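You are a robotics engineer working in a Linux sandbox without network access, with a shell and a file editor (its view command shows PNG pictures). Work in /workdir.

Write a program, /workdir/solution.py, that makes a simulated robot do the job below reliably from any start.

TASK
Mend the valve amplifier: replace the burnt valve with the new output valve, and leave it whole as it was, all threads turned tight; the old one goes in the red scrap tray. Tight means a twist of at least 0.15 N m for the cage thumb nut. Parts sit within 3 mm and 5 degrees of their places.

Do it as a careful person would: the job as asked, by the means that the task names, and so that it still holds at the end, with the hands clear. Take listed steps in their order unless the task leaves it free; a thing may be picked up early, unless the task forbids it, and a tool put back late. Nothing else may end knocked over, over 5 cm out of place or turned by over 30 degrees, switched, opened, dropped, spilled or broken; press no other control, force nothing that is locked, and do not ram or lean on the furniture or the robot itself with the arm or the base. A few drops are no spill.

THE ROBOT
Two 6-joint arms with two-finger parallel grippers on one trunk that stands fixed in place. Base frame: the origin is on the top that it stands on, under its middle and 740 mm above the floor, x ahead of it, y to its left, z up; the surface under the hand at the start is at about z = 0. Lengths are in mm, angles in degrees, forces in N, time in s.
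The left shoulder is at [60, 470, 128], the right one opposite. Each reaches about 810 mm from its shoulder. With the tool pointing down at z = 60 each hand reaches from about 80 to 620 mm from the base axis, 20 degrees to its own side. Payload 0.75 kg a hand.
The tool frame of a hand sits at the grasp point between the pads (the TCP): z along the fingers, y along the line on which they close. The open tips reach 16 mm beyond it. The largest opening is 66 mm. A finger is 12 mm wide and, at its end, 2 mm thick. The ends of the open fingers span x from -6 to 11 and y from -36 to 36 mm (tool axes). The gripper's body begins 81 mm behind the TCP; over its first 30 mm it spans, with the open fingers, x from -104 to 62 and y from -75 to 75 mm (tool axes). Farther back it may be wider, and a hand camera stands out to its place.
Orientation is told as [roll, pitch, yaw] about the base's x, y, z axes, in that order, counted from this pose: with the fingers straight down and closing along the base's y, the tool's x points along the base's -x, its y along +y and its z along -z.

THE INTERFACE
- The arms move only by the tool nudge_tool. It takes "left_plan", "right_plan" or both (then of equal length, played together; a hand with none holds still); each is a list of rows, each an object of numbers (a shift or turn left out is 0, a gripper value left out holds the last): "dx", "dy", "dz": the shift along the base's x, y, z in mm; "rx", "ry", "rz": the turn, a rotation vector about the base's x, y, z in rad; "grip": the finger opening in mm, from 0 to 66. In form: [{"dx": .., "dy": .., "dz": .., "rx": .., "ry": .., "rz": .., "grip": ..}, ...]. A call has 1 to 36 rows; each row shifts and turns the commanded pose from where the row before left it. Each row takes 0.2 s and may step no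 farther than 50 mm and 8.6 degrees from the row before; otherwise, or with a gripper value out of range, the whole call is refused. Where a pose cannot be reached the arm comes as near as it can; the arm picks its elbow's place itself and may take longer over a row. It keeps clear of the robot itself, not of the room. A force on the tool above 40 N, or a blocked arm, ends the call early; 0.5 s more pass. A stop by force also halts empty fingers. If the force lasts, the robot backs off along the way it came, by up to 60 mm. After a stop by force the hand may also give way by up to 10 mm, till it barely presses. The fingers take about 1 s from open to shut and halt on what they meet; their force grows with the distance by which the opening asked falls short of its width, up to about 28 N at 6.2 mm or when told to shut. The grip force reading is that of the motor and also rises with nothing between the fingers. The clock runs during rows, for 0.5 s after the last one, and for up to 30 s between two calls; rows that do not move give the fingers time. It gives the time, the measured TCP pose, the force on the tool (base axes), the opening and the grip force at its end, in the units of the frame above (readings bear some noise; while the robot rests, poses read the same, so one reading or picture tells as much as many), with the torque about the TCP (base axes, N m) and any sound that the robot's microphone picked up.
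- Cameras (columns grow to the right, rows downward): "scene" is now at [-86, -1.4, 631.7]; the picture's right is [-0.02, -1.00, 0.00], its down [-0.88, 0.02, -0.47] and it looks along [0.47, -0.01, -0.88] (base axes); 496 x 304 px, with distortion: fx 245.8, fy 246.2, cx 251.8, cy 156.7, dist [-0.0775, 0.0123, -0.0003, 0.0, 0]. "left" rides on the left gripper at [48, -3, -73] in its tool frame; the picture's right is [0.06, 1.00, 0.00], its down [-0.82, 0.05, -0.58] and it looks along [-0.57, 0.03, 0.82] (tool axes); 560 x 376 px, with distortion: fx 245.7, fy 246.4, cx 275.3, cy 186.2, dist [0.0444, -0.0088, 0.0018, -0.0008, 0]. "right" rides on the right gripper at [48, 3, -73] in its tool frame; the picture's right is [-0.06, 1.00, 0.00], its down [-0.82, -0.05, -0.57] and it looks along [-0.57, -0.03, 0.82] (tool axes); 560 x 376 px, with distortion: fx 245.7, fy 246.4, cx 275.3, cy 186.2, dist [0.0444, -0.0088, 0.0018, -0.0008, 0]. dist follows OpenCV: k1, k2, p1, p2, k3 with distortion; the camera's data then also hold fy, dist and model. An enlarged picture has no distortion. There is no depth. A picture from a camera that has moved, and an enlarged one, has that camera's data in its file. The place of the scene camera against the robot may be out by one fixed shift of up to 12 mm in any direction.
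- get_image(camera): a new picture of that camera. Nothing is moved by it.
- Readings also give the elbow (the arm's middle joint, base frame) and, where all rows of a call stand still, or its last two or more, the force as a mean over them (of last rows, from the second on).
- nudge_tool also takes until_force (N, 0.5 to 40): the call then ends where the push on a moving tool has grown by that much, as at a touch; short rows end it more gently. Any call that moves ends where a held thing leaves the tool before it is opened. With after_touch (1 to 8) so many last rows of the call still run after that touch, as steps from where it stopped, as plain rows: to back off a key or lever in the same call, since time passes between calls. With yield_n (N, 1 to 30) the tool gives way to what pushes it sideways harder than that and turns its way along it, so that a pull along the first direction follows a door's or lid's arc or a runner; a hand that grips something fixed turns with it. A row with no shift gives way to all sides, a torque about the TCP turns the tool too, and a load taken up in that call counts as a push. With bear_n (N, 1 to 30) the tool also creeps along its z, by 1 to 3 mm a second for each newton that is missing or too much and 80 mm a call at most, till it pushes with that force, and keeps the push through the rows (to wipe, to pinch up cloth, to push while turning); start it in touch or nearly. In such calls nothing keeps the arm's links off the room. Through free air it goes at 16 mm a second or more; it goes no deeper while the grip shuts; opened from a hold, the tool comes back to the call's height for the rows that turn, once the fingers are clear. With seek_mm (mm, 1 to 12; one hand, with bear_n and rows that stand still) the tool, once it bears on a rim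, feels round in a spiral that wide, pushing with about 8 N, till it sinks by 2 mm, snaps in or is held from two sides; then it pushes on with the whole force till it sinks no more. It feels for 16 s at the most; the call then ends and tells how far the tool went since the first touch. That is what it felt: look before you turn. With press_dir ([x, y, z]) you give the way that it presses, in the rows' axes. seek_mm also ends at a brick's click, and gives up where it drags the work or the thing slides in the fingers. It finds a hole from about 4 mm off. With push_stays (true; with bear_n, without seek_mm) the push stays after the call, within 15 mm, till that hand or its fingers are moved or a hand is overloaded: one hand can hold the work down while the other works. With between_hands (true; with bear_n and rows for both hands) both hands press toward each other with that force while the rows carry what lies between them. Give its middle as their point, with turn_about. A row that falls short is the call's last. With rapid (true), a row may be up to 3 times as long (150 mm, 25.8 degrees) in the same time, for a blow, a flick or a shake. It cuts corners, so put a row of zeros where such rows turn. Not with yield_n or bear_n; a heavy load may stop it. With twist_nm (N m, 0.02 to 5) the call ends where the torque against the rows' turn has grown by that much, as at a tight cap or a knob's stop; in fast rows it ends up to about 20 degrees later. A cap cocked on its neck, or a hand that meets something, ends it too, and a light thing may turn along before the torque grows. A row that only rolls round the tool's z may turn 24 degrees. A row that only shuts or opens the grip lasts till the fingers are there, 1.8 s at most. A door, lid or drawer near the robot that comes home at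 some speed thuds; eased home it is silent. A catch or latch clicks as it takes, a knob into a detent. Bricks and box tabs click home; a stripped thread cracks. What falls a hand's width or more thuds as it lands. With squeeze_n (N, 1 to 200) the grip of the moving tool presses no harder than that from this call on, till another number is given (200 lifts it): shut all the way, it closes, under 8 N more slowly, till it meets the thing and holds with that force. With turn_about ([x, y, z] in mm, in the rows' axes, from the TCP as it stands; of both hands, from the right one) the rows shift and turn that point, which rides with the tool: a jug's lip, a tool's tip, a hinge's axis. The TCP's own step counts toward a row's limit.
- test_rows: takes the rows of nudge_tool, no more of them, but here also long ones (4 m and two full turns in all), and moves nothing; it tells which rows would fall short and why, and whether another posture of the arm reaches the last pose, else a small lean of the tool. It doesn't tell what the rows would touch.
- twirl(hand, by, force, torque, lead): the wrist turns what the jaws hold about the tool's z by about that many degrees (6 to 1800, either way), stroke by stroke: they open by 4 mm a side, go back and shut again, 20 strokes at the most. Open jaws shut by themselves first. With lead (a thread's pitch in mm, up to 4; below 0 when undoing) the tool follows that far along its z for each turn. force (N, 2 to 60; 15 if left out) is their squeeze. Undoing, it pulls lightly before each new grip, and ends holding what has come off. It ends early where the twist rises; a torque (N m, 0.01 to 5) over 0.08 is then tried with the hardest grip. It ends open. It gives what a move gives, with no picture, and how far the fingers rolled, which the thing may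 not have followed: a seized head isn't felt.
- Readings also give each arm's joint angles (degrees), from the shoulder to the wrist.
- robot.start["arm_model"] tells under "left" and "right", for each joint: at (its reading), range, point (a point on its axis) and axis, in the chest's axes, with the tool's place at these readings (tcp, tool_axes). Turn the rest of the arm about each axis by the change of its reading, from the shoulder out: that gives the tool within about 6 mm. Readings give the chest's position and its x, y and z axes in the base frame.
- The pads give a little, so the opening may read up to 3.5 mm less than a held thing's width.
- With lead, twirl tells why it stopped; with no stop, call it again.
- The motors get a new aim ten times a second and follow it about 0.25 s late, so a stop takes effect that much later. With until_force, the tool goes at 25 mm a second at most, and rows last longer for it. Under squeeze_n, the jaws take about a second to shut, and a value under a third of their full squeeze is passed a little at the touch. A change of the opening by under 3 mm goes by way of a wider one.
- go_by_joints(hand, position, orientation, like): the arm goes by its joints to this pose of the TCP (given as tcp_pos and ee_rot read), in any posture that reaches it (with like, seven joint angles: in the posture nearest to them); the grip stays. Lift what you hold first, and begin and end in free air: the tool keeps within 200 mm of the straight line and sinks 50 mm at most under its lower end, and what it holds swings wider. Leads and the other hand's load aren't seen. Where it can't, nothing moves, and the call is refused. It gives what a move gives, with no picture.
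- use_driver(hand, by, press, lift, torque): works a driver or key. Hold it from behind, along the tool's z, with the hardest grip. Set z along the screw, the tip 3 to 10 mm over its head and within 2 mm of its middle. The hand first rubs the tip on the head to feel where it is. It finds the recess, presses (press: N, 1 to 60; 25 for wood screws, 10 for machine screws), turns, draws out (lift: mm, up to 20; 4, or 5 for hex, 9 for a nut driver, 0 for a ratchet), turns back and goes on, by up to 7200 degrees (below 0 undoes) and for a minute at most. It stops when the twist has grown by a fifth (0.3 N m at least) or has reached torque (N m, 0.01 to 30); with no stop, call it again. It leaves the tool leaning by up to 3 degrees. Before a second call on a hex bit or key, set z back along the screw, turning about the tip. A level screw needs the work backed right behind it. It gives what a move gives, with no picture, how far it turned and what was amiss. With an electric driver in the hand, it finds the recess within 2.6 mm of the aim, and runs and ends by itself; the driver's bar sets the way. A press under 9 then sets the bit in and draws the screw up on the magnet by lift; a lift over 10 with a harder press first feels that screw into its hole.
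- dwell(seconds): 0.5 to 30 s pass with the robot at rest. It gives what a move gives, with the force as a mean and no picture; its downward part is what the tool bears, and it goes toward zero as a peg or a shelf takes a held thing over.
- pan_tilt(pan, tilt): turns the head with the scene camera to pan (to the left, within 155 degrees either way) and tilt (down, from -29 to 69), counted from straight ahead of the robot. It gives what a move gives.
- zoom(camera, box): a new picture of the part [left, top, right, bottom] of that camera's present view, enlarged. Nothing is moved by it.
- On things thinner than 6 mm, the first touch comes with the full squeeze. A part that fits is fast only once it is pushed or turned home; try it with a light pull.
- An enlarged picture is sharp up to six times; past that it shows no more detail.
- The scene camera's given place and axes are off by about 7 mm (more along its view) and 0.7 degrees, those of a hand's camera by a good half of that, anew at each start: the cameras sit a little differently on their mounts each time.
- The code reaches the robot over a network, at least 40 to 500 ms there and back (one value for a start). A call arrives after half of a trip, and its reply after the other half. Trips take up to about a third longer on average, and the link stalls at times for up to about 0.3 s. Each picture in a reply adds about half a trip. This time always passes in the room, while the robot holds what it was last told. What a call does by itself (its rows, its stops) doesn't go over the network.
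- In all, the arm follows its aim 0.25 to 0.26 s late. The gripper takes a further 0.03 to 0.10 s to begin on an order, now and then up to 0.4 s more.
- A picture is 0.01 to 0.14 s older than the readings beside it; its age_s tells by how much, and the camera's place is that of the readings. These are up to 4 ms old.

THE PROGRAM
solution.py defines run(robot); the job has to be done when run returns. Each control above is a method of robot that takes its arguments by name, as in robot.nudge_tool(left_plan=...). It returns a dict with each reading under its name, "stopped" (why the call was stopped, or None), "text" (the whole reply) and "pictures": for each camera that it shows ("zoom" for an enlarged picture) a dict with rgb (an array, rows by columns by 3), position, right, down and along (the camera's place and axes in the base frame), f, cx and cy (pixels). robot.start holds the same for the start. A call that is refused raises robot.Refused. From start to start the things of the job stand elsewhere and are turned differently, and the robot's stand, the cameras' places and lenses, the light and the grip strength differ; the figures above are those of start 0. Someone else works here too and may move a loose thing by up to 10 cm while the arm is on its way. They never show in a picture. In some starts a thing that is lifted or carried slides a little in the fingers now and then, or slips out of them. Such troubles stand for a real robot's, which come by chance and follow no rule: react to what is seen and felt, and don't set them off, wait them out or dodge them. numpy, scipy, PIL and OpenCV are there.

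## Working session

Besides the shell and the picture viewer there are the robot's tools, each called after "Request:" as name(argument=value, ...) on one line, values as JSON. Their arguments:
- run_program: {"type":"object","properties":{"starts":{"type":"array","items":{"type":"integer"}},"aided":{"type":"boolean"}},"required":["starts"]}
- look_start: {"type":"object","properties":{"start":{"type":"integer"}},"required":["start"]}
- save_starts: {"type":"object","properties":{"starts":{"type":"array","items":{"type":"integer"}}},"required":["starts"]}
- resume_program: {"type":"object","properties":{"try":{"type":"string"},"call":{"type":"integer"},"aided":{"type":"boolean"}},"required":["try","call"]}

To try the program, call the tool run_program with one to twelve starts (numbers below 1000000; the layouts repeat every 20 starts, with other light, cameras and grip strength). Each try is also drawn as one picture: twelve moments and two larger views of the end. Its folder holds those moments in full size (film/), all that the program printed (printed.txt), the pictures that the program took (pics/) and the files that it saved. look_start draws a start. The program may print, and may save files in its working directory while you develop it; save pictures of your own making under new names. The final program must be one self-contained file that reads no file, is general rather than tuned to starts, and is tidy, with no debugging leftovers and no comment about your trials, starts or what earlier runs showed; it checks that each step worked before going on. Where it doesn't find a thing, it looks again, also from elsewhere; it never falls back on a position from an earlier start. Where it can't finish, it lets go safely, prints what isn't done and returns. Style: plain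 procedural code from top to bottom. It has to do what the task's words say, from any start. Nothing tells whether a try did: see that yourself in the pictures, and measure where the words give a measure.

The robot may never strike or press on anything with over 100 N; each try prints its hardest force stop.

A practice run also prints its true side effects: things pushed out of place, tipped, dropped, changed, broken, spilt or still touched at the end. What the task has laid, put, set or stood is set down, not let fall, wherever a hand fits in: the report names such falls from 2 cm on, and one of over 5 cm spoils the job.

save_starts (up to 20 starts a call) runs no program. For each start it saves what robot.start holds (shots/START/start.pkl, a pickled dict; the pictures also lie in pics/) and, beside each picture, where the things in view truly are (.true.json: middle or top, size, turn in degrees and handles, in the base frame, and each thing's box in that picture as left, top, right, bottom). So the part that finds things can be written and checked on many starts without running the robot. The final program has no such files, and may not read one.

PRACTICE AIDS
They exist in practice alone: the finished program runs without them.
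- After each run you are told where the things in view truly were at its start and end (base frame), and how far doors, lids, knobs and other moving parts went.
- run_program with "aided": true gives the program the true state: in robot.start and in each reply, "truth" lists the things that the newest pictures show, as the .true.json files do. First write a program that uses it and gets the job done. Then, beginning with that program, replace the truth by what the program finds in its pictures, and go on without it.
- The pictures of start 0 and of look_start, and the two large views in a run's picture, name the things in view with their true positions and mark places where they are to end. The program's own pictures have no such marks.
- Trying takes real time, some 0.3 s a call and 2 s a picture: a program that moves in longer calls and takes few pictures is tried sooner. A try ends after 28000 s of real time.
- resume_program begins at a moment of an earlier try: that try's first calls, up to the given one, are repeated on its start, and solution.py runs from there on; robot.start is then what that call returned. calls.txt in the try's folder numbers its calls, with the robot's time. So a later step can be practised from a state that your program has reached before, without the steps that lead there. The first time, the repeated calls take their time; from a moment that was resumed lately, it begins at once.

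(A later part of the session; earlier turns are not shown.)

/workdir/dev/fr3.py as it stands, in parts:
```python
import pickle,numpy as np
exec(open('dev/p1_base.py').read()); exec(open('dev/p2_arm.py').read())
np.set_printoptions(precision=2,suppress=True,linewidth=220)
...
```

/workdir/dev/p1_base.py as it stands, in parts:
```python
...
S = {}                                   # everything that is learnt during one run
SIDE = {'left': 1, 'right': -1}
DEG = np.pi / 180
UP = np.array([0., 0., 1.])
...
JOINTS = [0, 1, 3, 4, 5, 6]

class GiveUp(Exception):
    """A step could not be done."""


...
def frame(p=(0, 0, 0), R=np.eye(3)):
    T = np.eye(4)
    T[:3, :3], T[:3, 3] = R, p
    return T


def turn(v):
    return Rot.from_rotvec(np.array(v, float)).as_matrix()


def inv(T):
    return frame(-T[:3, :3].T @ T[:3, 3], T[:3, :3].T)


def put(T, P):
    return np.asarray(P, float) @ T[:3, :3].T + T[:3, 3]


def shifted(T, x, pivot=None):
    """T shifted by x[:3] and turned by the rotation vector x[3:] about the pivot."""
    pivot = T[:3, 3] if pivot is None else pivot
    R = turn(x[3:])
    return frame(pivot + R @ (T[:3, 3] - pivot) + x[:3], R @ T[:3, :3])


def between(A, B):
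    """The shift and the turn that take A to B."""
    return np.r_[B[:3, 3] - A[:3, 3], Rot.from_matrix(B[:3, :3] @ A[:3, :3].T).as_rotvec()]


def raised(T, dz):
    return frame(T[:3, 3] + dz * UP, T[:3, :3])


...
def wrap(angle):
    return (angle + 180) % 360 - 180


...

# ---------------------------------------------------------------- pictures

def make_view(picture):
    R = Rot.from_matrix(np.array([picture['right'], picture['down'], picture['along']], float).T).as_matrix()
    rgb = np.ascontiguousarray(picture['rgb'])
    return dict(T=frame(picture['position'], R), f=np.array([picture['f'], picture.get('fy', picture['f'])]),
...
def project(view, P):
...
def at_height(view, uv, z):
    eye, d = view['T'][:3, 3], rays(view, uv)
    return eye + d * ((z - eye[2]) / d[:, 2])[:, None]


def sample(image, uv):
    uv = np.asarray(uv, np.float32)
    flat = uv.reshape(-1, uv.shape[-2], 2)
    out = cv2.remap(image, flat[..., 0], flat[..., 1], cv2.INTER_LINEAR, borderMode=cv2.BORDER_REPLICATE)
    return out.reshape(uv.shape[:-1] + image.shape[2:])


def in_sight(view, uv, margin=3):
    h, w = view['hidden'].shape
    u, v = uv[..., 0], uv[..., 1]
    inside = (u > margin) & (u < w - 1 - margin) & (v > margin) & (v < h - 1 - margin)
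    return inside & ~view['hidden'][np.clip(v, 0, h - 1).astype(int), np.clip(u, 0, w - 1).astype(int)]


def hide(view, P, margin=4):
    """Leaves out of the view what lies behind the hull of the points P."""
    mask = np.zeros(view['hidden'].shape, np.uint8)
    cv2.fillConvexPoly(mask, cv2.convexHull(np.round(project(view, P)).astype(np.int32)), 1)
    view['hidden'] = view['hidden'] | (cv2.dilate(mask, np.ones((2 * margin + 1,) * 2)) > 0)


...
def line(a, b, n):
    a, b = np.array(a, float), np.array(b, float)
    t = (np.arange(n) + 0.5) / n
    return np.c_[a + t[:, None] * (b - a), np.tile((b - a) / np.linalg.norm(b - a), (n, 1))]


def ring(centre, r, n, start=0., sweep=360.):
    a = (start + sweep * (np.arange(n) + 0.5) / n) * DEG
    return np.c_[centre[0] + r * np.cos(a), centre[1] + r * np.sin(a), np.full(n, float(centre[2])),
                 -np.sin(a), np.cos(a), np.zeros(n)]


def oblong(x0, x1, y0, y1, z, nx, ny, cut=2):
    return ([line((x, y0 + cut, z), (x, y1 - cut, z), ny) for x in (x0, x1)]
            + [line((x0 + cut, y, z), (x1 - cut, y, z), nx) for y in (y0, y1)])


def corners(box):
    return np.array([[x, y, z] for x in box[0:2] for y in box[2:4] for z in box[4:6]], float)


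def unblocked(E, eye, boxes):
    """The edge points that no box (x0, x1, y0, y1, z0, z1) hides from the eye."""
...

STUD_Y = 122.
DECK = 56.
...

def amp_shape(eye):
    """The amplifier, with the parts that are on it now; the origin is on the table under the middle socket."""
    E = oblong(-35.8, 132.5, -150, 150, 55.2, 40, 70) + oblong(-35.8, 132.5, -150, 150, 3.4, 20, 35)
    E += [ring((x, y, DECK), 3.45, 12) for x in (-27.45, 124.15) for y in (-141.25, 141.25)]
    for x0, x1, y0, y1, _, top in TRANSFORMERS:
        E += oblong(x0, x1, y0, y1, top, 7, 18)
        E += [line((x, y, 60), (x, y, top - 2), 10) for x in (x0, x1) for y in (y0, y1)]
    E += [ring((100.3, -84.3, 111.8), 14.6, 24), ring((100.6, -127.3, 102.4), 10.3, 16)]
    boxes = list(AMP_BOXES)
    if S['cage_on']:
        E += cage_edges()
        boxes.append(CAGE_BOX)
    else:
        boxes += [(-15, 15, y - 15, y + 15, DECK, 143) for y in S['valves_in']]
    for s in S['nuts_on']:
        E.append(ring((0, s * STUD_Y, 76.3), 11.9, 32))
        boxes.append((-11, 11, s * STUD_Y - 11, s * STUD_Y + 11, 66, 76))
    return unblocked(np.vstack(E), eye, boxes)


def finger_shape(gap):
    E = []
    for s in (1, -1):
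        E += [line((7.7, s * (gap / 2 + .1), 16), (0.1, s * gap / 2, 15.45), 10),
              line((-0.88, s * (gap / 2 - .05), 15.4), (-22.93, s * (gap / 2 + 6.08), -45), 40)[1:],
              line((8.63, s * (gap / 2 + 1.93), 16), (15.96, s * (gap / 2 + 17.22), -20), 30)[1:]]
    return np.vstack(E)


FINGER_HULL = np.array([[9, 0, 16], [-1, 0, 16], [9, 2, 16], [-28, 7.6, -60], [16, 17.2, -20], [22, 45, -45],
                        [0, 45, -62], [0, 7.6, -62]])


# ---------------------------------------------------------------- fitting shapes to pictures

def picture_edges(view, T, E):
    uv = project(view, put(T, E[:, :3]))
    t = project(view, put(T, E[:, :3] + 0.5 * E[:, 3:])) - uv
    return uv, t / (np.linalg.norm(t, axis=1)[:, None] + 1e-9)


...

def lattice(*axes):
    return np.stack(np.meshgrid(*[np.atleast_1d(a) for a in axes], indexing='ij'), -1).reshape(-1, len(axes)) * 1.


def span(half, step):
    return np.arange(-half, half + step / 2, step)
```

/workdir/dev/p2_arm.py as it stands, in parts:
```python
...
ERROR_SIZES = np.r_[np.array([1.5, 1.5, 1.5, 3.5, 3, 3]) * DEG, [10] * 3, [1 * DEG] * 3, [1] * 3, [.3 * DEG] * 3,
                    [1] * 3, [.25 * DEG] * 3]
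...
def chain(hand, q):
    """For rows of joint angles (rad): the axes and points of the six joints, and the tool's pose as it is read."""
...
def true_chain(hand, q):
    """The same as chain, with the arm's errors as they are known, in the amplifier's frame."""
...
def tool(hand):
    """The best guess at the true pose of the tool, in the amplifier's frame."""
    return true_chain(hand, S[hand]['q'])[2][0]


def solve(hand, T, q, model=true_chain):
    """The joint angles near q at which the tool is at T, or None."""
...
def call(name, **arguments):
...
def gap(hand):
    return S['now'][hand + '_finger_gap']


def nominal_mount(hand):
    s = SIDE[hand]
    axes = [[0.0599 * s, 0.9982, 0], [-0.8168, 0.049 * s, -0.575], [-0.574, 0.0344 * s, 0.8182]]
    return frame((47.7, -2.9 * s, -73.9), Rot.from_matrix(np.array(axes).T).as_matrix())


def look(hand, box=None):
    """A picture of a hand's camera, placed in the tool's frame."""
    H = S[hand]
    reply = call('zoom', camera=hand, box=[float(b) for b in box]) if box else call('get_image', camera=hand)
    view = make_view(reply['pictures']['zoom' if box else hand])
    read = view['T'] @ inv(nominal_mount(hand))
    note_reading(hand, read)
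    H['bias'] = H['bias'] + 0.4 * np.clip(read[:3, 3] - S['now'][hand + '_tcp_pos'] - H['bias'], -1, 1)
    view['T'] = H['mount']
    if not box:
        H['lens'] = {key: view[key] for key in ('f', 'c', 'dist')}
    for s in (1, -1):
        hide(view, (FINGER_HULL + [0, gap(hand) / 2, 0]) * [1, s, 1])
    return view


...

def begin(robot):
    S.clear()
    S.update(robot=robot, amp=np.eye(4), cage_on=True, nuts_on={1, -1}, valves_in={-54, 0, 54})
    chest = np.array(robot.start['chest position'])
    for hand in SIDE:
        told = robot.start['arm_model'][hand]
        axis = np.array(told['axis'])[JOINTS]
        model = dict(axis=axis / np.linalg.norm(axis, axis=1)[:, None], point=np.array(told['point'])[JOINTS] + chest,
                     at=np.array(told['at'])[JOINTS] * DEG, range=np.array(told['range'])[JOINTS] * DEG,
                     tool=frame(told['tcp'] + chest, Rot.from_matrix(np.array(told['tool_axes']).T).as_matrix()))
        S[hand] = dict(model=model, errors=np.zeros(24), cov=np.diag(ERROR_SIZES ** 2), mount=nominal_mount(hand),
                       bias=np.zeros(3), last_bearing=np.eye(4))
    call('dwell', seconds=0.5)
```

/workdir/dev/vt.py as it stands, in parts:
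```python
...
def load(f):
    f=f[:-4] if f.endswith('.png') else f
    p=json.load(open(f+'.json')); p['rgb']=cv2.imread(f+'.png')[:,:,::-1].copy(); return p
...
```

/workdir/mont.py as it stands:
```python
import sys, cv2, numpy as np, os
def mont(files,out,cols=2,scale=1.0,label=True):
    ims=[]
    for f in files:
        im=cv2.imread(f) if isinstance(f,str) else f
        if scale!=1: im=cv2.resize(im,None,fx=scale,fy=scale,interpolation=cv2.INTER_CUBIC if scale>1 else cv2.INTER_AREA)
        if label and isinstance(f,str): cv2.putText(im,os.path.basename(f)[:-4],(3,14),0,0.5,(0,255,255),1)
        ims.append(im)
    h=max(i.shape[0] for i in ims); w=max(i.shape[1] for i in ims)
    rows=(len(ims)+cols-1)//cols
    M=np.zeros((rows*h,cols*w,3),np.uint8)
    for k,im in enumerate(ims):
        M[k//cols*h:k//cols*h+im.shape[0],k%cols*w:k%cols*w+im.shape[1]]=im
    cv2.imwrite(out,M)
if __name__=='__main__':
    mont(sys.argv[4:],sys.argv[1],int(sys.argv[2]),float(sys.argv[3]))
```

View /tmp/m.png

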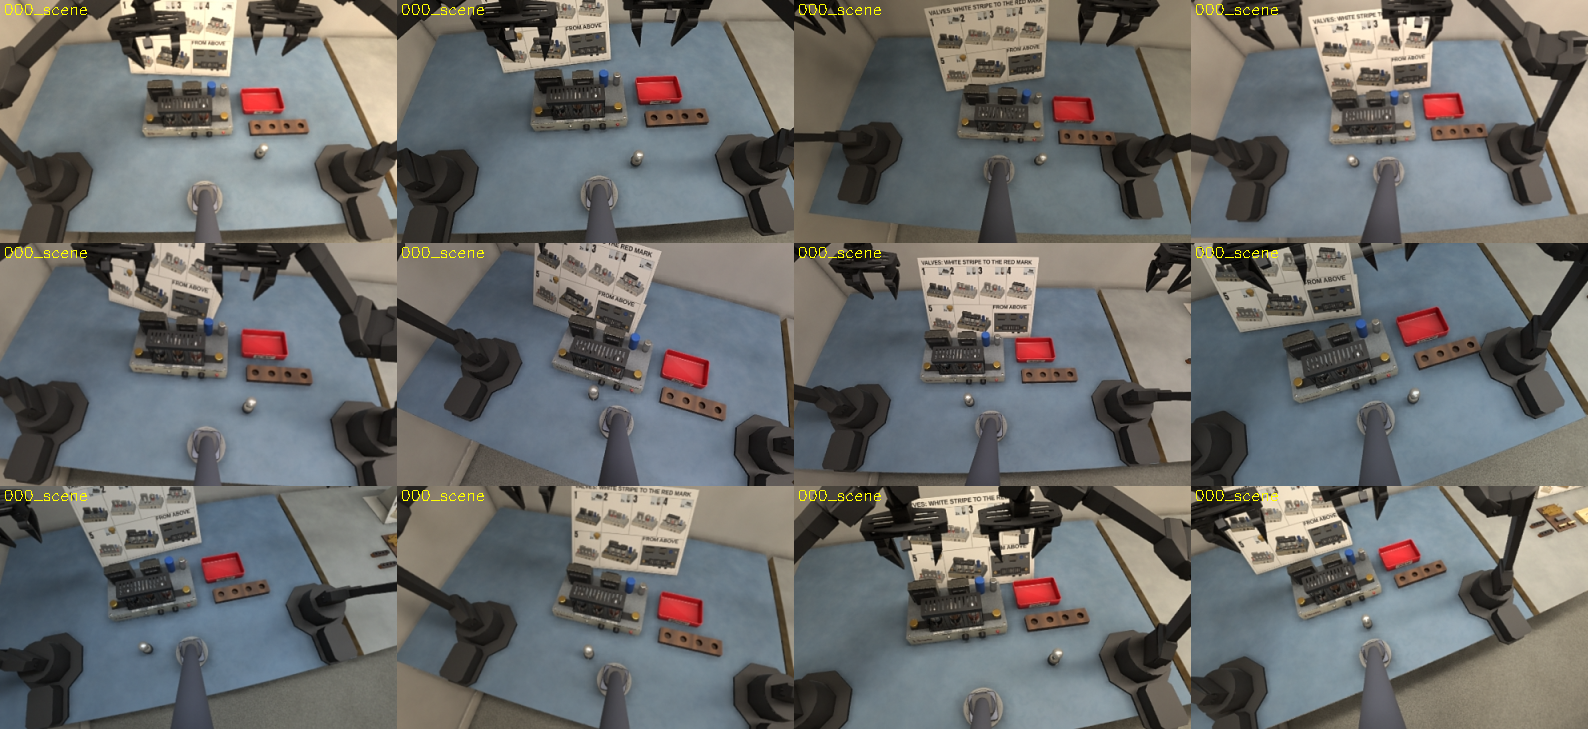

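```bash
cd /workdir && cat > dev/off.py <<'E'
# offline helpers
import pickle,json,glob,sys,time
for f in sorted(glob.glob('/workdir/dev/p[0-9]_*.py')): exec(open(f).read())
np.set_printoptions(precision=2,suppress=True,linewidth=220)
def dbg(*a): print(*[f'{x:.2f}' if isinstance(x,(float,np.floating)) else x for x in a])
def dbg_fit(tag,views,shape,f): dbg(tag,'score',f['score'],'n',f['count'],'x',f['x'][:3],f['x'][3:]/DEG)
def loadv(f):
    f=f[:-4] if f.endswith('.png') else f
    p=json.load(open(f+'.json')); p['rgb']=cv2.imread(f+'.png')[:,:,::-1].copy(); return make_view(p)
def overlay(view,T,shape,s=1):
    o=cv2.resize(np.ascontiguousarray(view['rgb'][:,:,::-1]),None,fx=s,fy=s,interpolation=cv2.INTER_CUBIC)
    if shape:
        E=shape(put(inv(T),view['T'][:3,3])); uv=project(view,put(T,E[:,:3]))
        for u in uv[in_sight(view,uv)]:
            x,y=((u+.5)*s).astype(int); o[max(y-1,0):y+1,max(x-1,0):x+1]=(0,255,0)
    return o
def tile(ims,cols,out='/tmp/m.png'):
    h=max(i.shape[0] for i in ims); w=max(i.shape[1] for i in ims); rows=-(-len(ims)//cols)
    o=np.zeros((rows*h,cols*w,3),np.uint8)
    for k,i in enumerate(ims): o[k//cols*h:k//cols*h+i.shape[0],k%cols*w:k%cols*w+i.shape[1]]=i if i.ndim==3 else i[...,None]
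    cv2.imwrite(out,o)
E
python3 - <<'E'
exec(open('dev/off.py').read())
v=loadv('runs/017_start18/pics/006_zoom'); print(v['T'][:3,3])
a=at_height(v,[[(879-645)/1.3,207/1.3],[(1143-645)/1.3,229/1.3]],15); print(a,np.linalg.norm(a[0]-a[1]))
z=(a[0]-a[1])/np.linalg.norm(a[0]-a[1]); x=np.cross(UP,z)
Z,X=np.meshgrid(np.arange(-6,94,1/14),np.arange(-24,24,1/14))
im=sample(v['rgb'],project(v,a[1]+Z[...,None]*z+X[...,None]*x))[:,:,::-1].copy()
for k in range(0,91,5):
    cv2.putText(im,str(k),((k+6)*14-8,14),0,.45,(0,255,255))
    for j in range(-20,21,5): cv2.circle(im,((k+6)*14,(j+24)*14),1,(0,255,0),-1)
cv2.imwrite('/tmp/m.png',im)
E
Q=runs/016_start0/pics; python3 mont.py /tmp/m2.png 3 0.9 $Q/{180,192,197,206,208,221}_zoom.png
```

```text
[-95.3  18.9 626.3]
[[  94.07  -34.31   15.  ]
 [ 111.58 -121.27   15.  ]] 88.70177808530798
```

View /tmp/m.png

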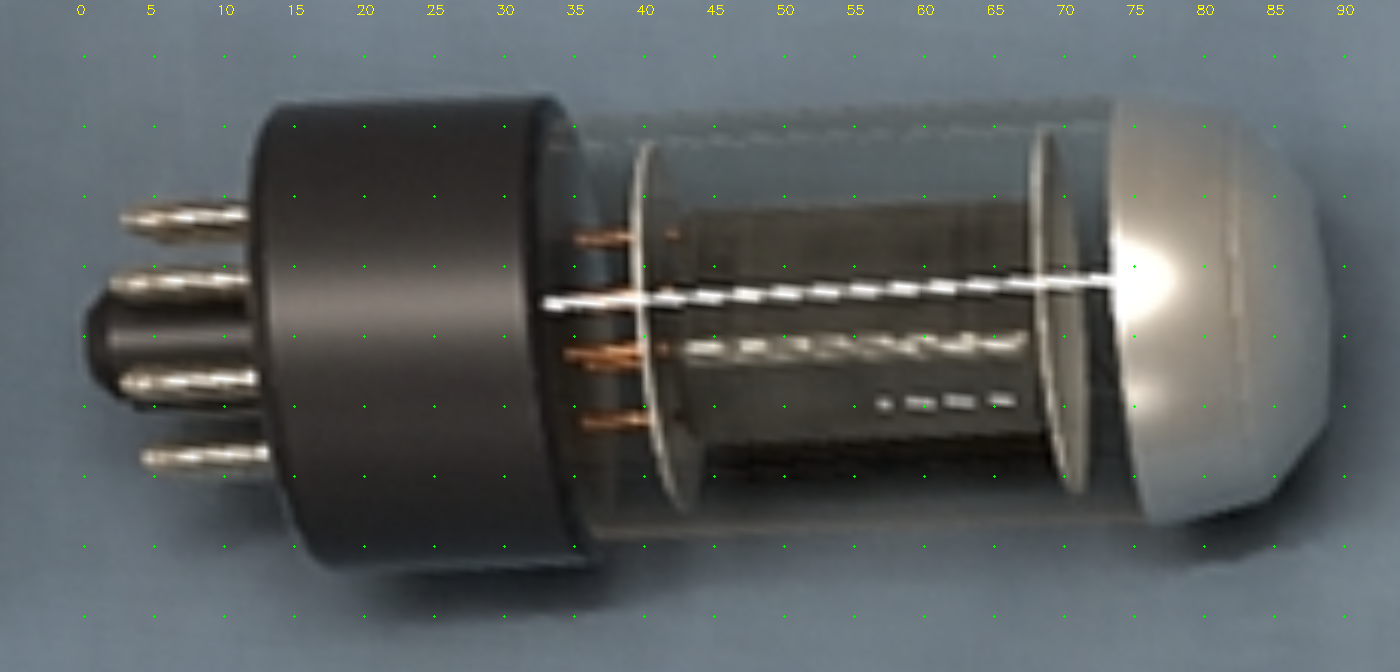

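View /tmp/m2.png

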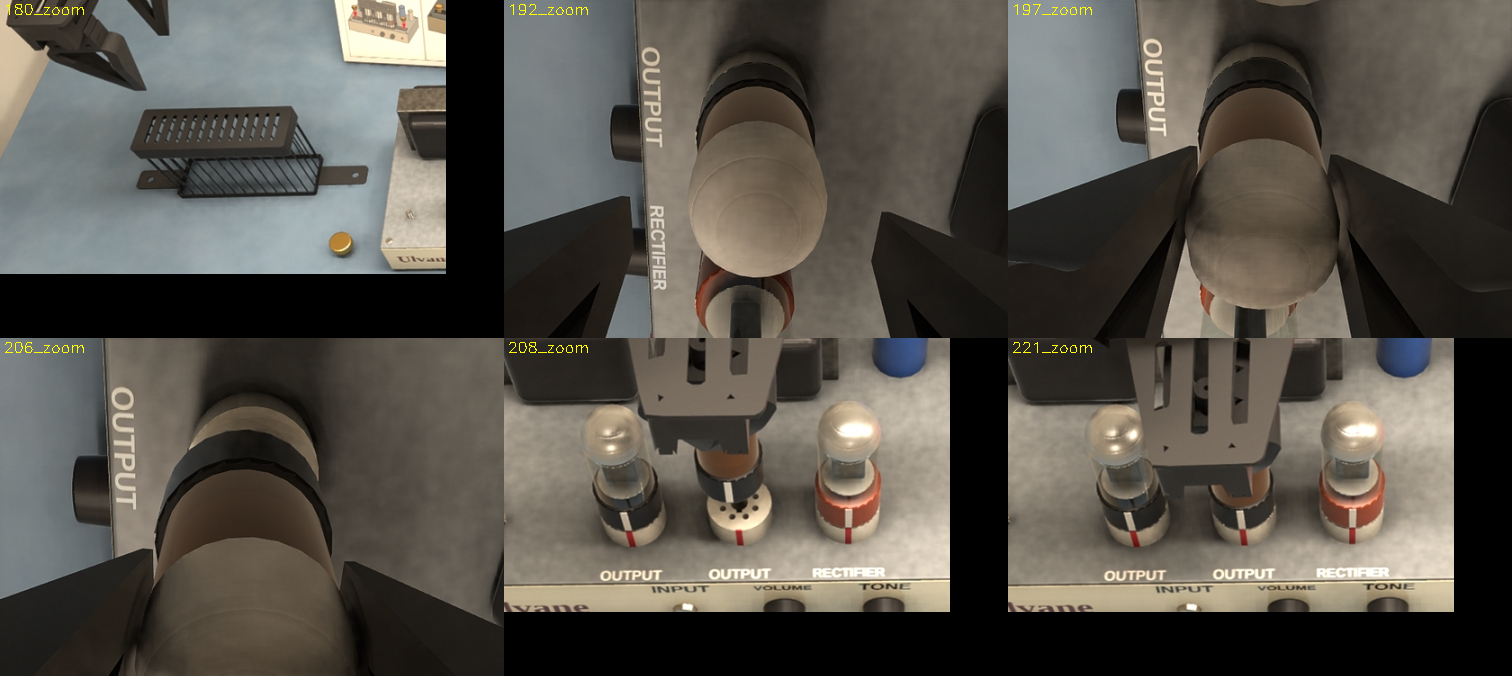

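```bash
cd /workdir && python3 - <<'E'
exec(open('dev/off.py').read())
REC,M=pickle.load(open('runs/017_start3/rec.pkl','rb'))
for h in SIDE:
    m=M[h]; print(h); print('axis',m['axis']); print('point',m['point']); print('at',m['at']/DEG); print('range',m['range']/DEG); print(m['tool'])
    print('off axis',np.cross(m['axis'][5],m['tool'][:3,3]-m['point'][5]), m['axis'][5]@m['tool'][:3,:3])
L=pickle.load(open('runs/013_start0/log.pkl','rb'))
for n,a,r in L:
    if r['stopped']: print(n,r['stopped'])
print(open('runs/017_start3/calls.txt').read()[:600])
E
cat runs/013_start0/printed.txt | head -30 | cut -c1-300
```

```text
left
axis [[ 0.    0.   -1.  ]
 [ 0.86  0.5   0.  ]
 [ 0.86  0.5   0.  ]
 [-0.48  0.82 -0.31]
 [ 0.86  0.5  -0.  ]
 [ 0.01 -0.02  1.  ]]
point [[ 60.1 470.1  80. ]
 [ 60.1 470.1 128. ]
 [123.2 361.5 406.9]
 [218.9 197.1 468.6]
 [266.7 114.9 499.5]
 [265.5 116.8 394.8]]
at [ 59.82  13.02  59.01   0.02 109.24  59.5 ]
range [[-175.  175.]
 [-104.   70.]
 [   2.  178.]
 [-175.  175.]
 [-105.  126.]
 [-175.  175.]]
[[ -1.     0.01  -0.01 264.5 ]
 [  0.     1.     0.02 118.6 ]
 [  0.01   0.02  -1.   299.8 ]
 [  0.     0.     0.     1.  ]]
off axis [-0.    0.09  0.  ] [-0.  0. -1.]
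right
axis [[ 0.    0.    1.  ]
 [-0.87  0.49  0.  ]
 [-0.87  0.49  0.  ]
 [ 0.45  0.8   0.39]
 [-0.87  0.49  0.  ]
 [-0.01 -0.02 -1.  ]]
point [[  60.1 -469.9   80. ]
 [  60.1 -469.9  128. ]
 [ 143.9 -319.8  381. ]
 [ 233.5 -159.2  459.8]
 [ 278.3  -79.   499.2]
 [ 277.   -81.   394.5]]
at [ 60.83  22.98  43.82   0.08 114.51  60.37]
range [[-175.  175.]
 [-104.   70.]
 [   2.  178.]
 [-175.  175.]
 [-105.  126.]
 [-175.  175.]]
[[ -1.    -0.01  -0.01 275.9 ]
 [ -0.01   1.    -0.02 -82.8 ]
 [  0.01  -0.02  -1.   299.5 ]
 [  0.     0.     0.     1.  ]]
off axis [ 0.03 -0.06  0.  ] [0. 0. 1.]
nudge_tool stopped in row 10 (left hand): the force on the tool changed by as much as was asked; the commanded pose now lies on the row's line, as far along as the tool got
nudge_tool stopped in row 1 (right hand): the held thing left the tool; the commanded pose is now the measured one
nudge_tool stopped in row 10 (left hand): the force on the tool changed by as much as was asked; the commanded pose now lies on the row's line, as far along as the tool got
1 1.1 s dwell
2 2.6 s go_by_joints
3 4.5 s go_by_joints
4 4.5 s get_image
5 4.7 s get_image
6 4.8 s zoom
7 5.0 s get_image
8 5.1 s zoom
9 9.2 s nudge_tool
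10 10.0 s nudge_tool
11 11.2 s nudge_tool
12 12.6 s nudge_tool
13 13.6 s nudge_tool
14 14.6 s nudge_tool
15 16.2 s nudge_tool
16 17.0 s nudge_tool
17 18.2 s nudge_tool
18 19.7 s nudge_tool
19 20.7 s nudge_tool
20 21.7 s nudge_tool
21 23.3 s nudge_tool
22 24.1 s nudge_tool
23 25.3 s nudge_tool
24 26.7 s nudge_tool
25 27.7 s nudge_tool
26 30.1 s nudge_tool
27 31.3 s nudge_tool
28 33.0 s nudge_tool
29 33.8 s nudge_tool
30 35.0 s nudge_tool
31 3
```

```bash
cd /workdir && cp -r dev dev_bak1 && python3 - <<'E'
s=open('dev/p1_base.py').read()
s=s.replace('''class GiveUp(Exception):
    """A step could not be done."""
''','''class Missed(Exception):
    """A step did not work out."""
''')
old=s[s.index("def amp_shape(eye):"):s.index("def finger_shape")]
new='''def amp_shape(eye):
    """The amplifier, with the parts that are on it now; the origin is on the table under the middle socket."""
    E = oblong(-35.8, 132.5, -150, 150, 55.2, 40, 70) + oblong(-35.8, 132.5, -150, 150, 3.4, 20, 35)
    E += [ring((x, y, DECK), 3.45, 12) for x in (-27.45, 124.15) for y in (-141.25, 141.25)]
    for x0, x1, y0, y1, _, top in TRANSFORMERS:
        E += oblong(x0, x1, y0, y1, top, 7, 18)
        E += [line((x, y, 60), (x, y, top - 2), 10) for x in (x0, x1) for y in (y0, y1)]
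    E += [ring((100.3, -84.3, 111.8), 14.6, 24), ring((100.6, -127.3, 102.4), 10.3, 16)]
    boxes = list(AMP_BOXES)
    if mounted('cage'):
        E.append(cage_edges() + [0, 0, DECK, 0, 0, 0])
        boxes.append((-27, 27, -80, 80, DECK, 152))
    else:
        middle = [0] * (mounted('burnt valve') or mounted('new valve'))
        boxes += [(-15, 15, y - 15, y + 15, DECK, 143) for y in [-VALVE_Y, VALVE_Y] + middle]
    for hand, s in SIDE.items():
        if mounted(hand + ' nut'):
            E.append(ring((0, s * STUD_Y, 76.3), 11.9, 32))
            boxes.append((-11, 11, s * STUD_Y - 11, s * STUD_Y + 11, 66, 76))
    return unblocked(np.vstack(E), eye, boxes)


def cage_shape(eye):
    return unblocked(cage_edges(), eye, [(-27, 27, -80, 80, 0, 96)])


def tray_shape(eye):
    return np.vstack(oblong(-50, 50, -75, 75, 34, 24, 36, 12))


def round_shape(eye, rings, walls, dome=None):
    """Edges of a thing that is round about its z: rings (r, z), walls (r, z0, z1) and a dome (r, z, height)."""
    far, side = np.hypot(eye[0], eye[1]), np.arctan2(eye[1], eye[0])
    E = [ring((0, 0, z), r, 40) for r, z in rings]
    for r, z0, z1 in walls:
        if far > max(1.2 * r, 0.15 * abs(eye[2])):
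            for a in side + np.array([1, -1]) * np.arccos(r / far):
                E.append(line((r * np.cos(a), r * np.sin(a), z0 + 1), (r * np.cos(a), r * np.sin(a), z1 - 1), 10))
    E, solids = np.vstack(E), list(walls)
    if dome:
        r, z, height = dome
        size, solids = np.array([r, r, height]), solids + [(r, z - 1, z + 0.7 * height)]
        to_eye = (eye - z * UP) / size
        far = np.linalg.norm(to_eye)
        R = Rot.align_vectors([to_eye / far], [UP])[0].as_matrix()
        outline = ring((0, 0, 1 / far), np.sqrt(1 - far ** -2), 60)
        outline = np.c_[outline[:, :3] @ R.T * size + z * UP, outline[:, 3:] @ R.T]
    way = (eye - E[:, :3]) / np.linalg.norm(eye - E[:, :3], axis=1)[:, None]
    P = E[:, None, :3] + way[:, None] * np.geomspace(2, 90, 30)[:, None]
    for r, z0, z1 in solids:
        inside = (np.hypot(P[..., 0], P[..., 1]) < r - 0.4) & (P[..., 2] > z0 + 0.3) & (P[..., 2] < z1 - 0.3)
        E, P = E[~inside.any(1)], P[~inside.any(1)]
    return np.vstack([E, outline[outline[:, 2] > z - 1]]) if dome else E


def nut_shape(eye):
    return round_shape(eye, [(11.9, 18.3), (11.9, 10.5), (7, 0)], [(11.9, 10, 19), (7, 0, 10)])


def valve_shape(eye):
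    """The origin is at the tip of the spigot, and the white stripe faces -x."""
    return round_shape(eye, [(16.2, 14.5), (16.2, 33.2), (14.7, 73)], [(16.2, 14, 34)], (14.7, 75, 11))


'''
s=s.replace(old,new)
old=s[s.index("STUD_Y = 122."):s.index("def amp_shape(eye):")]
new='''STUD_Y, VALVE_Y, DECK = 122., 54., 56.
TRANSFORMERS = ((84.45, 114.5, 46.3, 130., DECK, 123.), (84.35, 114.3, -51., 14.8, DECK, 111.))
AMP_BOXES = ((-36, 132, -150, 150, 3, 55), (70, 129, 56, 119, DECK, 114), (72, 125, -43, 6, DECK, 104),
             (88, 112, -97, -73, DECK, 110), (92, 108, -135, -119, DECK, 101)) + TRANSFORMERS
SEATS = {'cage': frame((0, 0, DECK)), 'burnt valve': frame((0, 0, 57)), 'new valve': frame((0, 0, 57)),
         'left nut': frame((0, STUD_Y, 58)), 'right nut': frame((0, -STUD_Y, 58))}


def mounted(name):
    return np.array_equal(S['at'].get(name), SEATS.get(name, 0))


def cage_edges():
    E = oblong(-27.1, 27.1, -80.1, 80.1, 96, 12, 36, 5) + oblong(-27.1, 27.1, -80.1, 80.1, 81.1, 8, 24, 5)
    for s in (1, -1):
        E += [line((x, s * 84, 0.6), (x, s * 131, 0.6), 12) for x in (-13.25, 13.25)]
        E.append(line((-9, s * 136.3, 0.6), (9, s * 136.3, 0.6), 6))
    return np.vstack(E)


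'''
s=s.replace(old,new)
s=s.replace('''

# ---------------------------------------------------------------- fitting shapes to pictures
''','''

def hoops(*sizes):
    return np.vstack([ring((0, 0, z), r, 8)[:, :3] for r, z in sizes])


# For each kind of thing: its edges, points on its outside, the boxes that it fills and their rounding, the point
# that is gripped and where that lies in the tool's frame, the opening before and after, and its weight.
KINDS = {
    'nut': dict(shape=nut_shape, hull=hoops((7, 0), (12, 10), (12, 19)), boxes=[(-4, 4, -4, 4, 6, 12)], rounding=8,
                grip=14.5, pad=(1.5, 0, 9), wide=36, width=22.4, weight=0.4),
    'valve': dict(shape=valve_shape, hull=hoops((4, 0), (16, 14), (16, 34), (15, 55), (15, 76), (8, 86)),
                  boxes=[(0, 0, 0, 0, 16, 72)], rounding=16, grip=66, pad=(1.5, 0, 8), wide=42, width=27.6, weight=0.4),
    'cage': dict(shape=cage_shape, hull=np.vstack([lattice((-27, 27), span(80, 32), (0, 48, 96)),
                                                   lattice((-13, 13), (-136, -110, 110, 136), 0)]),
                 boxes=[(-27, 27, -80, 80, 0, 96), (-13, 13, -136, 136, 0, 2)], rounding=0,
                 grip=88.5, pad=(0, 0, 5), wide=66, width=53.4, weight=2),
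    'tray': dict(shape=tray_shape, hull=corners((-50, 50, -75, 75, 0, 34)), rounding=0,
                 boxes=[(-50, 50, -75, 75, 0, 4), (-50, -45, -75, 75, 0, 34), (45, 50, -75, 75, 0, 34),
                        (-50, 50, -75, -70, 0, 34), (-50, 50, 70, 75, 0, 34)])}


def kind(name):
    return KINDS[name.split()[-1]]


# ---------------------------------------------------------------- fitting shapes to pictures
''')
# move lattice and span up
tail=s[s.index("def lattice(*axes):"):]
s=s[:s.index("def lattice(*axes):")].rstrip()+'\n'
s=s.replace('''

# ---------------------------------------------------------------- pictures
''','\n\n'+tail.rstrip()+'''


# ---------------------------------------------------------------- pictures
''')
open('dev/p1_base.py','w').write(s)

s=open('dev/p2_arm.py').read()
s=s.replace("""        hide(view, (FINGER_HULL + [0, gap(hand) / 2, 0]) * [1, s, 1])
""","""        hide(view, (FINGER_HULL + [0, gap(hand) / 2, 0]) * [1, s, 1])
""")
old=s[s.index("def begin(robot):"):]
new='''def begin(robot):
    S.clear()
    S.update(robot=robot, amp=np.eye(4), scene_fix=np.eye(4), clutter=None, random=np.random.default_rng(0),
             at={name: T for name, T in SEATS.items() if name != 'new valve'})
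    chest = np.array(robot.start['chest position'])
    for hand in SIDE:
        told = robot.start['arm_model'][hand]
        end = frame(told['tcp'] + chest, Rot.from_matrix(np.array(told['tool_axes']).T).as_matrix())
        axis, point = np.array(told['axis'])[JOINTS], np.array(told['point'])[JOINTS] + chest
        axis[5], point[5] = end[:3, 2] * np.sign(end[:3, 2] @ axis[5]), put(end, (0, 0, -95))
        model = dict(axis=axis / np.linalg.norm(axis, axis=1)[:, None], point=point, tool=end,
                     at=np.array(told['at'])[JOINTS] * DEG, range=np.array(told['range'])[JOINTS] * DEG)
        S[hand] = dict(model=model, errors=np.zeros(24), cov=np.diag(ERROR_SIZES ** 2), mount=nominal_mount(hand),
                       bias=np.zeros(3), last_bearing=np.eye(4), sag=np.zeros(6), held=None, hold=None, aim=None)
    call('dwell', seconds=0.5)
'''
s=s.replace(old,new)
open('dev/p2_arm.py','w').write(s)
E
cat > dev/p3_move.py <<'E'
# ---------------------------------------------------------------- moving the soft arms

GIVE = 1 / np.array([43, 265, 227, 10, 37, 10.4])               # of each joint, in rad for a N m
FRICTION = np.array([.26, .45, .42, .1, .1, .3]) * DEG          # how far a joint trails its aim
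ARM_WEIGHT = np.array([0, 9, 9, 0, 0, 0])                       # what the motors leave uncarried, in N at the tool
ROLL = np.eye(6)[5]


def aims_for(hand, Q, way=0., push=0.):
    """What to command for the joints to stop at Q, having turned that way, while the tool pushes down."""
    axes, points, T = chain(hand, Q)
    lever = np.cross(axes, T[:, None, :3, 3] - points)[..., 2] / 1000
    load = kind(S[hand]['held'])['weight'] if S[hand]['held'] else 0
    return Q + S[hand]['sag'] + FRICTION * way + GIVE * lever * (ARM_WEIGHT + load - push)


def rows_of(hand, plan):
    """Rows for a plan, which is a list of (joint angles, opening or None), each with the aim that it leads to."""
    rows, last = [], S[hand]['aim']
    for aim, opening in plan:
        step = between(*chain(hand, [last, aim])[2])
        most = 23.5 if np.array_equal(aim[:5], last[:5]) else 8.2
        n = int(1 + max(np.linalg.norm(step[:3]) / 47, np.linalg.norm(step[3:]) / DEG / most))
        aims = [last + (aim - last) * k / n for k in range(n)] + [aim]
        poses = chain(hand, aims)[2]
        for k in range(n):
            row = dict(zip(('dx', 'dy', 'dz', 'rx', 'ry', 'rz'), between(poses[k], poses[k + 1]).round(7).tolist()))
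            rows.append((row if opening is None else dict(row, grip=float(opening)), aims[k + 1]))
        last = aim
    return rows


def play(plans, **options):
    """Plays the plans of one hand or of both, and checks that nothing was hit or lost."""
    rows = {hand: rows_of(hand, plan) for hand, plan in plans.items()}
    n = max(map(len, rows.values()))
    for k in range(0, n, 36):
        parts = {hand: (r + [({'dx': 0.}, r[-1][1])] * (n - len(r)))[k:k + 36] for hand, r in rows.items()}
        reply = call('nudge_tool', **{h + '_plan': [row for row, _ in part] for h, part in parts.items()}, **options)
        for hand, part in parts.items():
            S[hand]['aim'] = aims_for(hand, S[hand]['q'])[0] if reply['stopped'] else part[-1][1]
        for hand in plans:
            name = S[hand]['held']
            if name and gap(hand) < 0.6 * kind(name)['width']:
                S['at'][name], S[hand]['held'] = tool(hand) @ S[hand]['hold'], None
                S['lost'].add(name)
                raise Missed(f'the {name} slipped out of the fingers')
        if reply['stopped']:
            raise Missed(reply['stopped'])
    return reply


def set_grip(hand, opening, **options):
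    return play({hand: [(S[hand]['aim'], opening)]}, **options)


def relax(hand, push=0.):
    """Takes the aim back to where the arm is, so that it no longer presses on what it touches."""
    play({hand: [(aims_for(hand, S[hand]['q'], push=push)[0], None)]})


def follow(hand, Q, opening=None, push=None):
    """Goes through the joint angles Q, a row for each. Without a push the way is free, and the arm's sag is learnt."""
    H = S[hand]
    way = np.clip(np.diff(np.vstack([H['q'], Q]), axis=0) / (0.03 * DEG), -1, 1)
    aims = aims_for(hand, Q, way, (push or 0) * np.linspace(0, 1, len(Q) + 1)[1:, None])
    reply = play({hand: [(aim, opening) for aim in aims] + [(aims[-1], None)]})
    if push is None:
        H['sag'] = np.clip(H['sag'] + 0.6 * np.clip(Q[-1] - H['q'], -.5 * DEG, .5 * DEG), -DEG, DEG)
    return reply


def move(hand, T, pace=8., opening=None, push=None):
    """Moves the tool straight to T, by so many mm a row."""
    start, Q = tool(hand), [S[hand]['q']]
    step = between(start, T)
    n = int(1 + max(np.linalg.norm(step[:3]) / pace, np.linalg.norm(step[3:]) / DEG / 4))
    for k in range(1, n + 1):
        Q.append(solve(hand, shifted(start, step * k / n), Q[-1]))
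        if Q[-1] is None:
            raise Missed(f'the {hand} hand cannot reach')
    return follow(hand, np.array(Q[1:]), opening, push)


def settle(hand, T, within=0.5, tries=6):
    """Brings the tool to T exactly."""
    for _ in range(tries):
        miss = between(tool(hand), T)
        if np.linalg.norm(miss * [1, 1, 0.3, 50, 50, 30]) < within:
            break
        move(hand, T)
    dbg('settled', hand, _, between(tool(hand), T) * [1, 1, 1, 57, 57, 57])


def touch_down(hand, T, deepest, lead=3.):
    """Lowers the tool toward T, and at most that much deeper, till it is held up. Tells how far above T it is."""
    for dz in np.arange(lead, -deepest - 1.6, -1.5):
        move(hand, raised(T, dz), 3, push=0)
        if tool(hand)[2, 3] - T[2, 3] - dz > 1.8:
            break
    dbg('touched', hand, dz, between(tool(hand), T) * [1, 1, 1, 57, 57, 57], S['now'][hand + '_force'])
    return tool(hand)[2, 3] - T[2, 3]


# ---------------------------------------------------------------- keeping clear of things

BODY_BOXES = ((-30, 30, -75, 75, -111, -81), (-104, -30, -25, 25, -140, -81), (36, 62, -21, 21, -120, -60),
              (-32, 32, -32, 32, -230, -111))
BODY_POINTS = np.vstack([lattice(*[np.linspace(a, b, 2 + (b - a) // 32) for a, b in zip(box[0::2], box[1::2])])
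                         for box in BODY_BOXES])
FINGER_POINTS = np.vstack([FINGER_HULL] + [line(FINGER_HULL[a], FINGER_HULL[b], 4)[:, :3]
                                           for a, b in ((1, 3), (0, 7), (2, 4), (2, 6), (4, 5), (1, 6))])


def obstacles(hand, ignore):
    """Rows of (pose, box, rounding). The room behind the amplifier, where its leaflet stands, is one of them."""
    amp, base, other = np.eye(4), inv(S['amp']), 'left' if hand == 'right' else 'right'
    found = [(amp, box, 0) for box in AMP_BOXES + ((-52, -36, -110, 10, 12, 42), (-2e3, 2e3, -2e3, 2e3, -500, 0))]
    found += [(amp, (0, 0, y, y, DECK, 128), 16) for y in (-VALVE_Y, VALVE_Y)]
    found += [(amp, (0, 0, y, y, DECK, 63), 3) for y in (-STUD_Y, STUD_Y)]
    found += [(frame((150, 0, 0), turn((0, 15 * DEG, 0))), (0, 500, -360, 400, 0, 280), 0),
              (base, (0, 0, 0, 0, 0, 700), 22), (base, (-40, 40, -40, 40, 0, 14), 0)]
    found += [(base, (20, 60, y, y, -100, 60), 95) for y in (-470, 470)]
    found += [(tool(other), box, 0) for box in BODY_BOXES + ((-20, 20, -45, 45, -81, 16),)]
    for name, T in S['at'].items():
        if name not in ignore and name not in S['lost']:
            found += [(T, box, kind(name)['rounding']) for box in kind(name)['boxes']]
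    return found


def room(P, blocks):
    """How far each of the points P is from the nearest obstacle, or from what else stands on the table."""
    nearest = np.maximum(clutter_distance(P), P[..., 2] - 25)
    for T, box, rounding in blocks:
        Q = put(inv(T), P)
        d = np.maximum(np.array(box[0::2]) - Q, Q - np.array(box[1::2]))
        nearest = np.minimum(nearest, np.linalg.norm(np.maximum(d, 0), axis=-1) + np.minimum(d.max(-1), 0) - rounding)
    return nearest


def clearance(hand, Q, opening, ignore=(), carried=np.zeros((0, 3))):
    """For rows of joint angles: the least room round the gripper, the forearm and the carried points."""
    _, joints, T = true_chain(hand, Q)
    finger, blocks = FINGER_POINTS + [0, opening / 2, 0], obstacles(hand, ignore)
    P = np.vstack([finger, finger * [1, -1, 1], BODY_POINTS, carried]) @ T[:, :3, :3].transpose(0, 2, 1)
    forearm = joints[:, 4, None] + np.linspace(0, 1, 8)[:, None] * (joints[:, 2] - joints[:, 4])[:, None]
    return np.minimum(room(P + T[:, None, :3, 3], blocks).min(1), room(forearm, blocks).min(1) - 40)


def posture(hand, T):
    """Joint angles that bring the tool to T, with some range to spare; or None."""
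    arm = S[hand]['model']
    out, was = put(S['amp'] @ T, (0, 0, -200)) - arm['point'][1], arm['tool'][:3, 3] - arm['point'][1]
    if not 230 < np.linalg.norm(out) < 615:
        return None
    q = arm['at'].copy()
    q[0] += arm['axis'][0, 2] * (np.arctan2(out[1], out[0]) - np.arctan2(was[1], was[0]))
    axes, _, now = (part[0] for part in true_chain(hand, q))
    q[5] += np.arctan2(axes[5] @ np.cross(now[:3, 1], T[:3, 1]), now[:3, 1] @ T[:3, 1])
    q = solve(hand, T, q)
    if q is None:
        return None
    q[5] = wrap(q[5] / DEG) * DEG
    spare = np.array([5, 4, 14, 60, 3, 12]) * DEG
    return q if (q > arm['range'][:, 0] + spare).all() and (q < arm['range'][:, 1] - spare).all() and q[4] > .3 else None


def fits_at(hand, poses, opening, ignore=(), margin=3.):
    """Whether the hand reaches all these poses and has room there."""
    Q = []
    for T in poses:
        Q.append(posture(hand, T))
        if Q[-1] is None or abs(Q[-1][5] - Q[0][5]) > 2 or clearance(hand, Q[-1], opening, ignore)[0] < margin:
            return False
    return True


def eased(hand, stops, pace):
    """Joint angles, row by row, that lead gently from stop to stop."""
    Q = []
    for a, b in zip(stops, stops[1:]):
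        far = np.linalg.norm(between(*chain(hand, [a, b])[2])[:3])
        t = np.linspace(0, 1, int(2 + 1.5 * max(far / pace, np.abs(b - a).max() / DEG / 7)))[1:, None]
        Q.append(a + (b - a) * t * t * (3 - 2 * t))
    return np.vstack(Q)


def travel(hand, T, opening=None):
    """Goes to T by a short way that is clear: straight, or lifted at its ends, or round a point in between."""
    H = S[hand]
    start, goal = tool(hand), posture(hand, T)
    if goal is None:
        raise Missed(f'the {hand} hand cannot reach')
    carried = put(H['hold'], kind(H['held'])['hull']) if H['held'] else np.zeros((0, 3))
    wide = max(gap(hand), opening or 0)
    ends = clearance(hand, [H['q'], goal], wide, carried=carried)
    middle, top = true_chain(hand, (H['q'] + goal) / 2)[2][0], max(start[2, 3], T[2, 3])
    ways = []
    for rise in (None, 0, 30, 60, 100, 150):
        lifted = [] if rise is None else [raised(P, top + rise - P[2, 3]) for P in (start, T)]
        centre = sum(P[:3, 3] for P in lifted or (start, T)) / 2
        ways.append(lifted)
        ways += [lifted[:1] + [frame(centre + shift, middle[:3, :3])] + lifted[1:]
                 for shift in lattice(span(140, 70), span(140, 70), 0 if lifted else (0, 50, 100))]
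    ways.sort(key=lambda way: 20 * len(way) + np.linalg.norm(np.diff([P[:3, 3] for P in [start] + way + [T]], axis=0),
                                                             axis=1).sum())
    for way in ways:
        stops = [H['q']]
        for k, P in enumerate(way):
            stops.append(solve(hand, P, H['q'] + (goal - H['q']) * (k + 0.5) / len(way) if len(way) % 2 and
                               k == len(way) // 2 else goal if k else H['q']))
            if stops[-1] is None or (np.abs(stops[-1] - H['model']['range'].mean(1))
                                     > np.ptp(H['model']['range'], axis=1) / 2 - 0.04).any():
                break
        else:
            Q = eased(hand, stops + [goal], 20 if H['held'] else 32)
            P = true_chain(hand, Q)[2][:, :3, 3]
            need = np.minimum(ends[0] + 0.2 * np.linalg.norm(P - start[:3, 3], axis=1),
                              ends[1] + 0.2 * np.linalg.norm(P - T[:3, 3], axis=1)) - 2
            if (clearance(hand, Q, wide, carried=carried) > np.minimum(need, 14)).all():
                dbg('travel', hand, [P[:3, 3].round() for P in way + [T]], 'ends', ends, len(Q))
                return follow(hand, Q, opening)
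    raise Missed(f'the {hand} hand finds no clear way')
E
sed -i "s/clutter=None, random=np.random.default_rng(0),/clutter=None, lost=set(),/" dev/p2_arm.py
```

```text
(no output)
```

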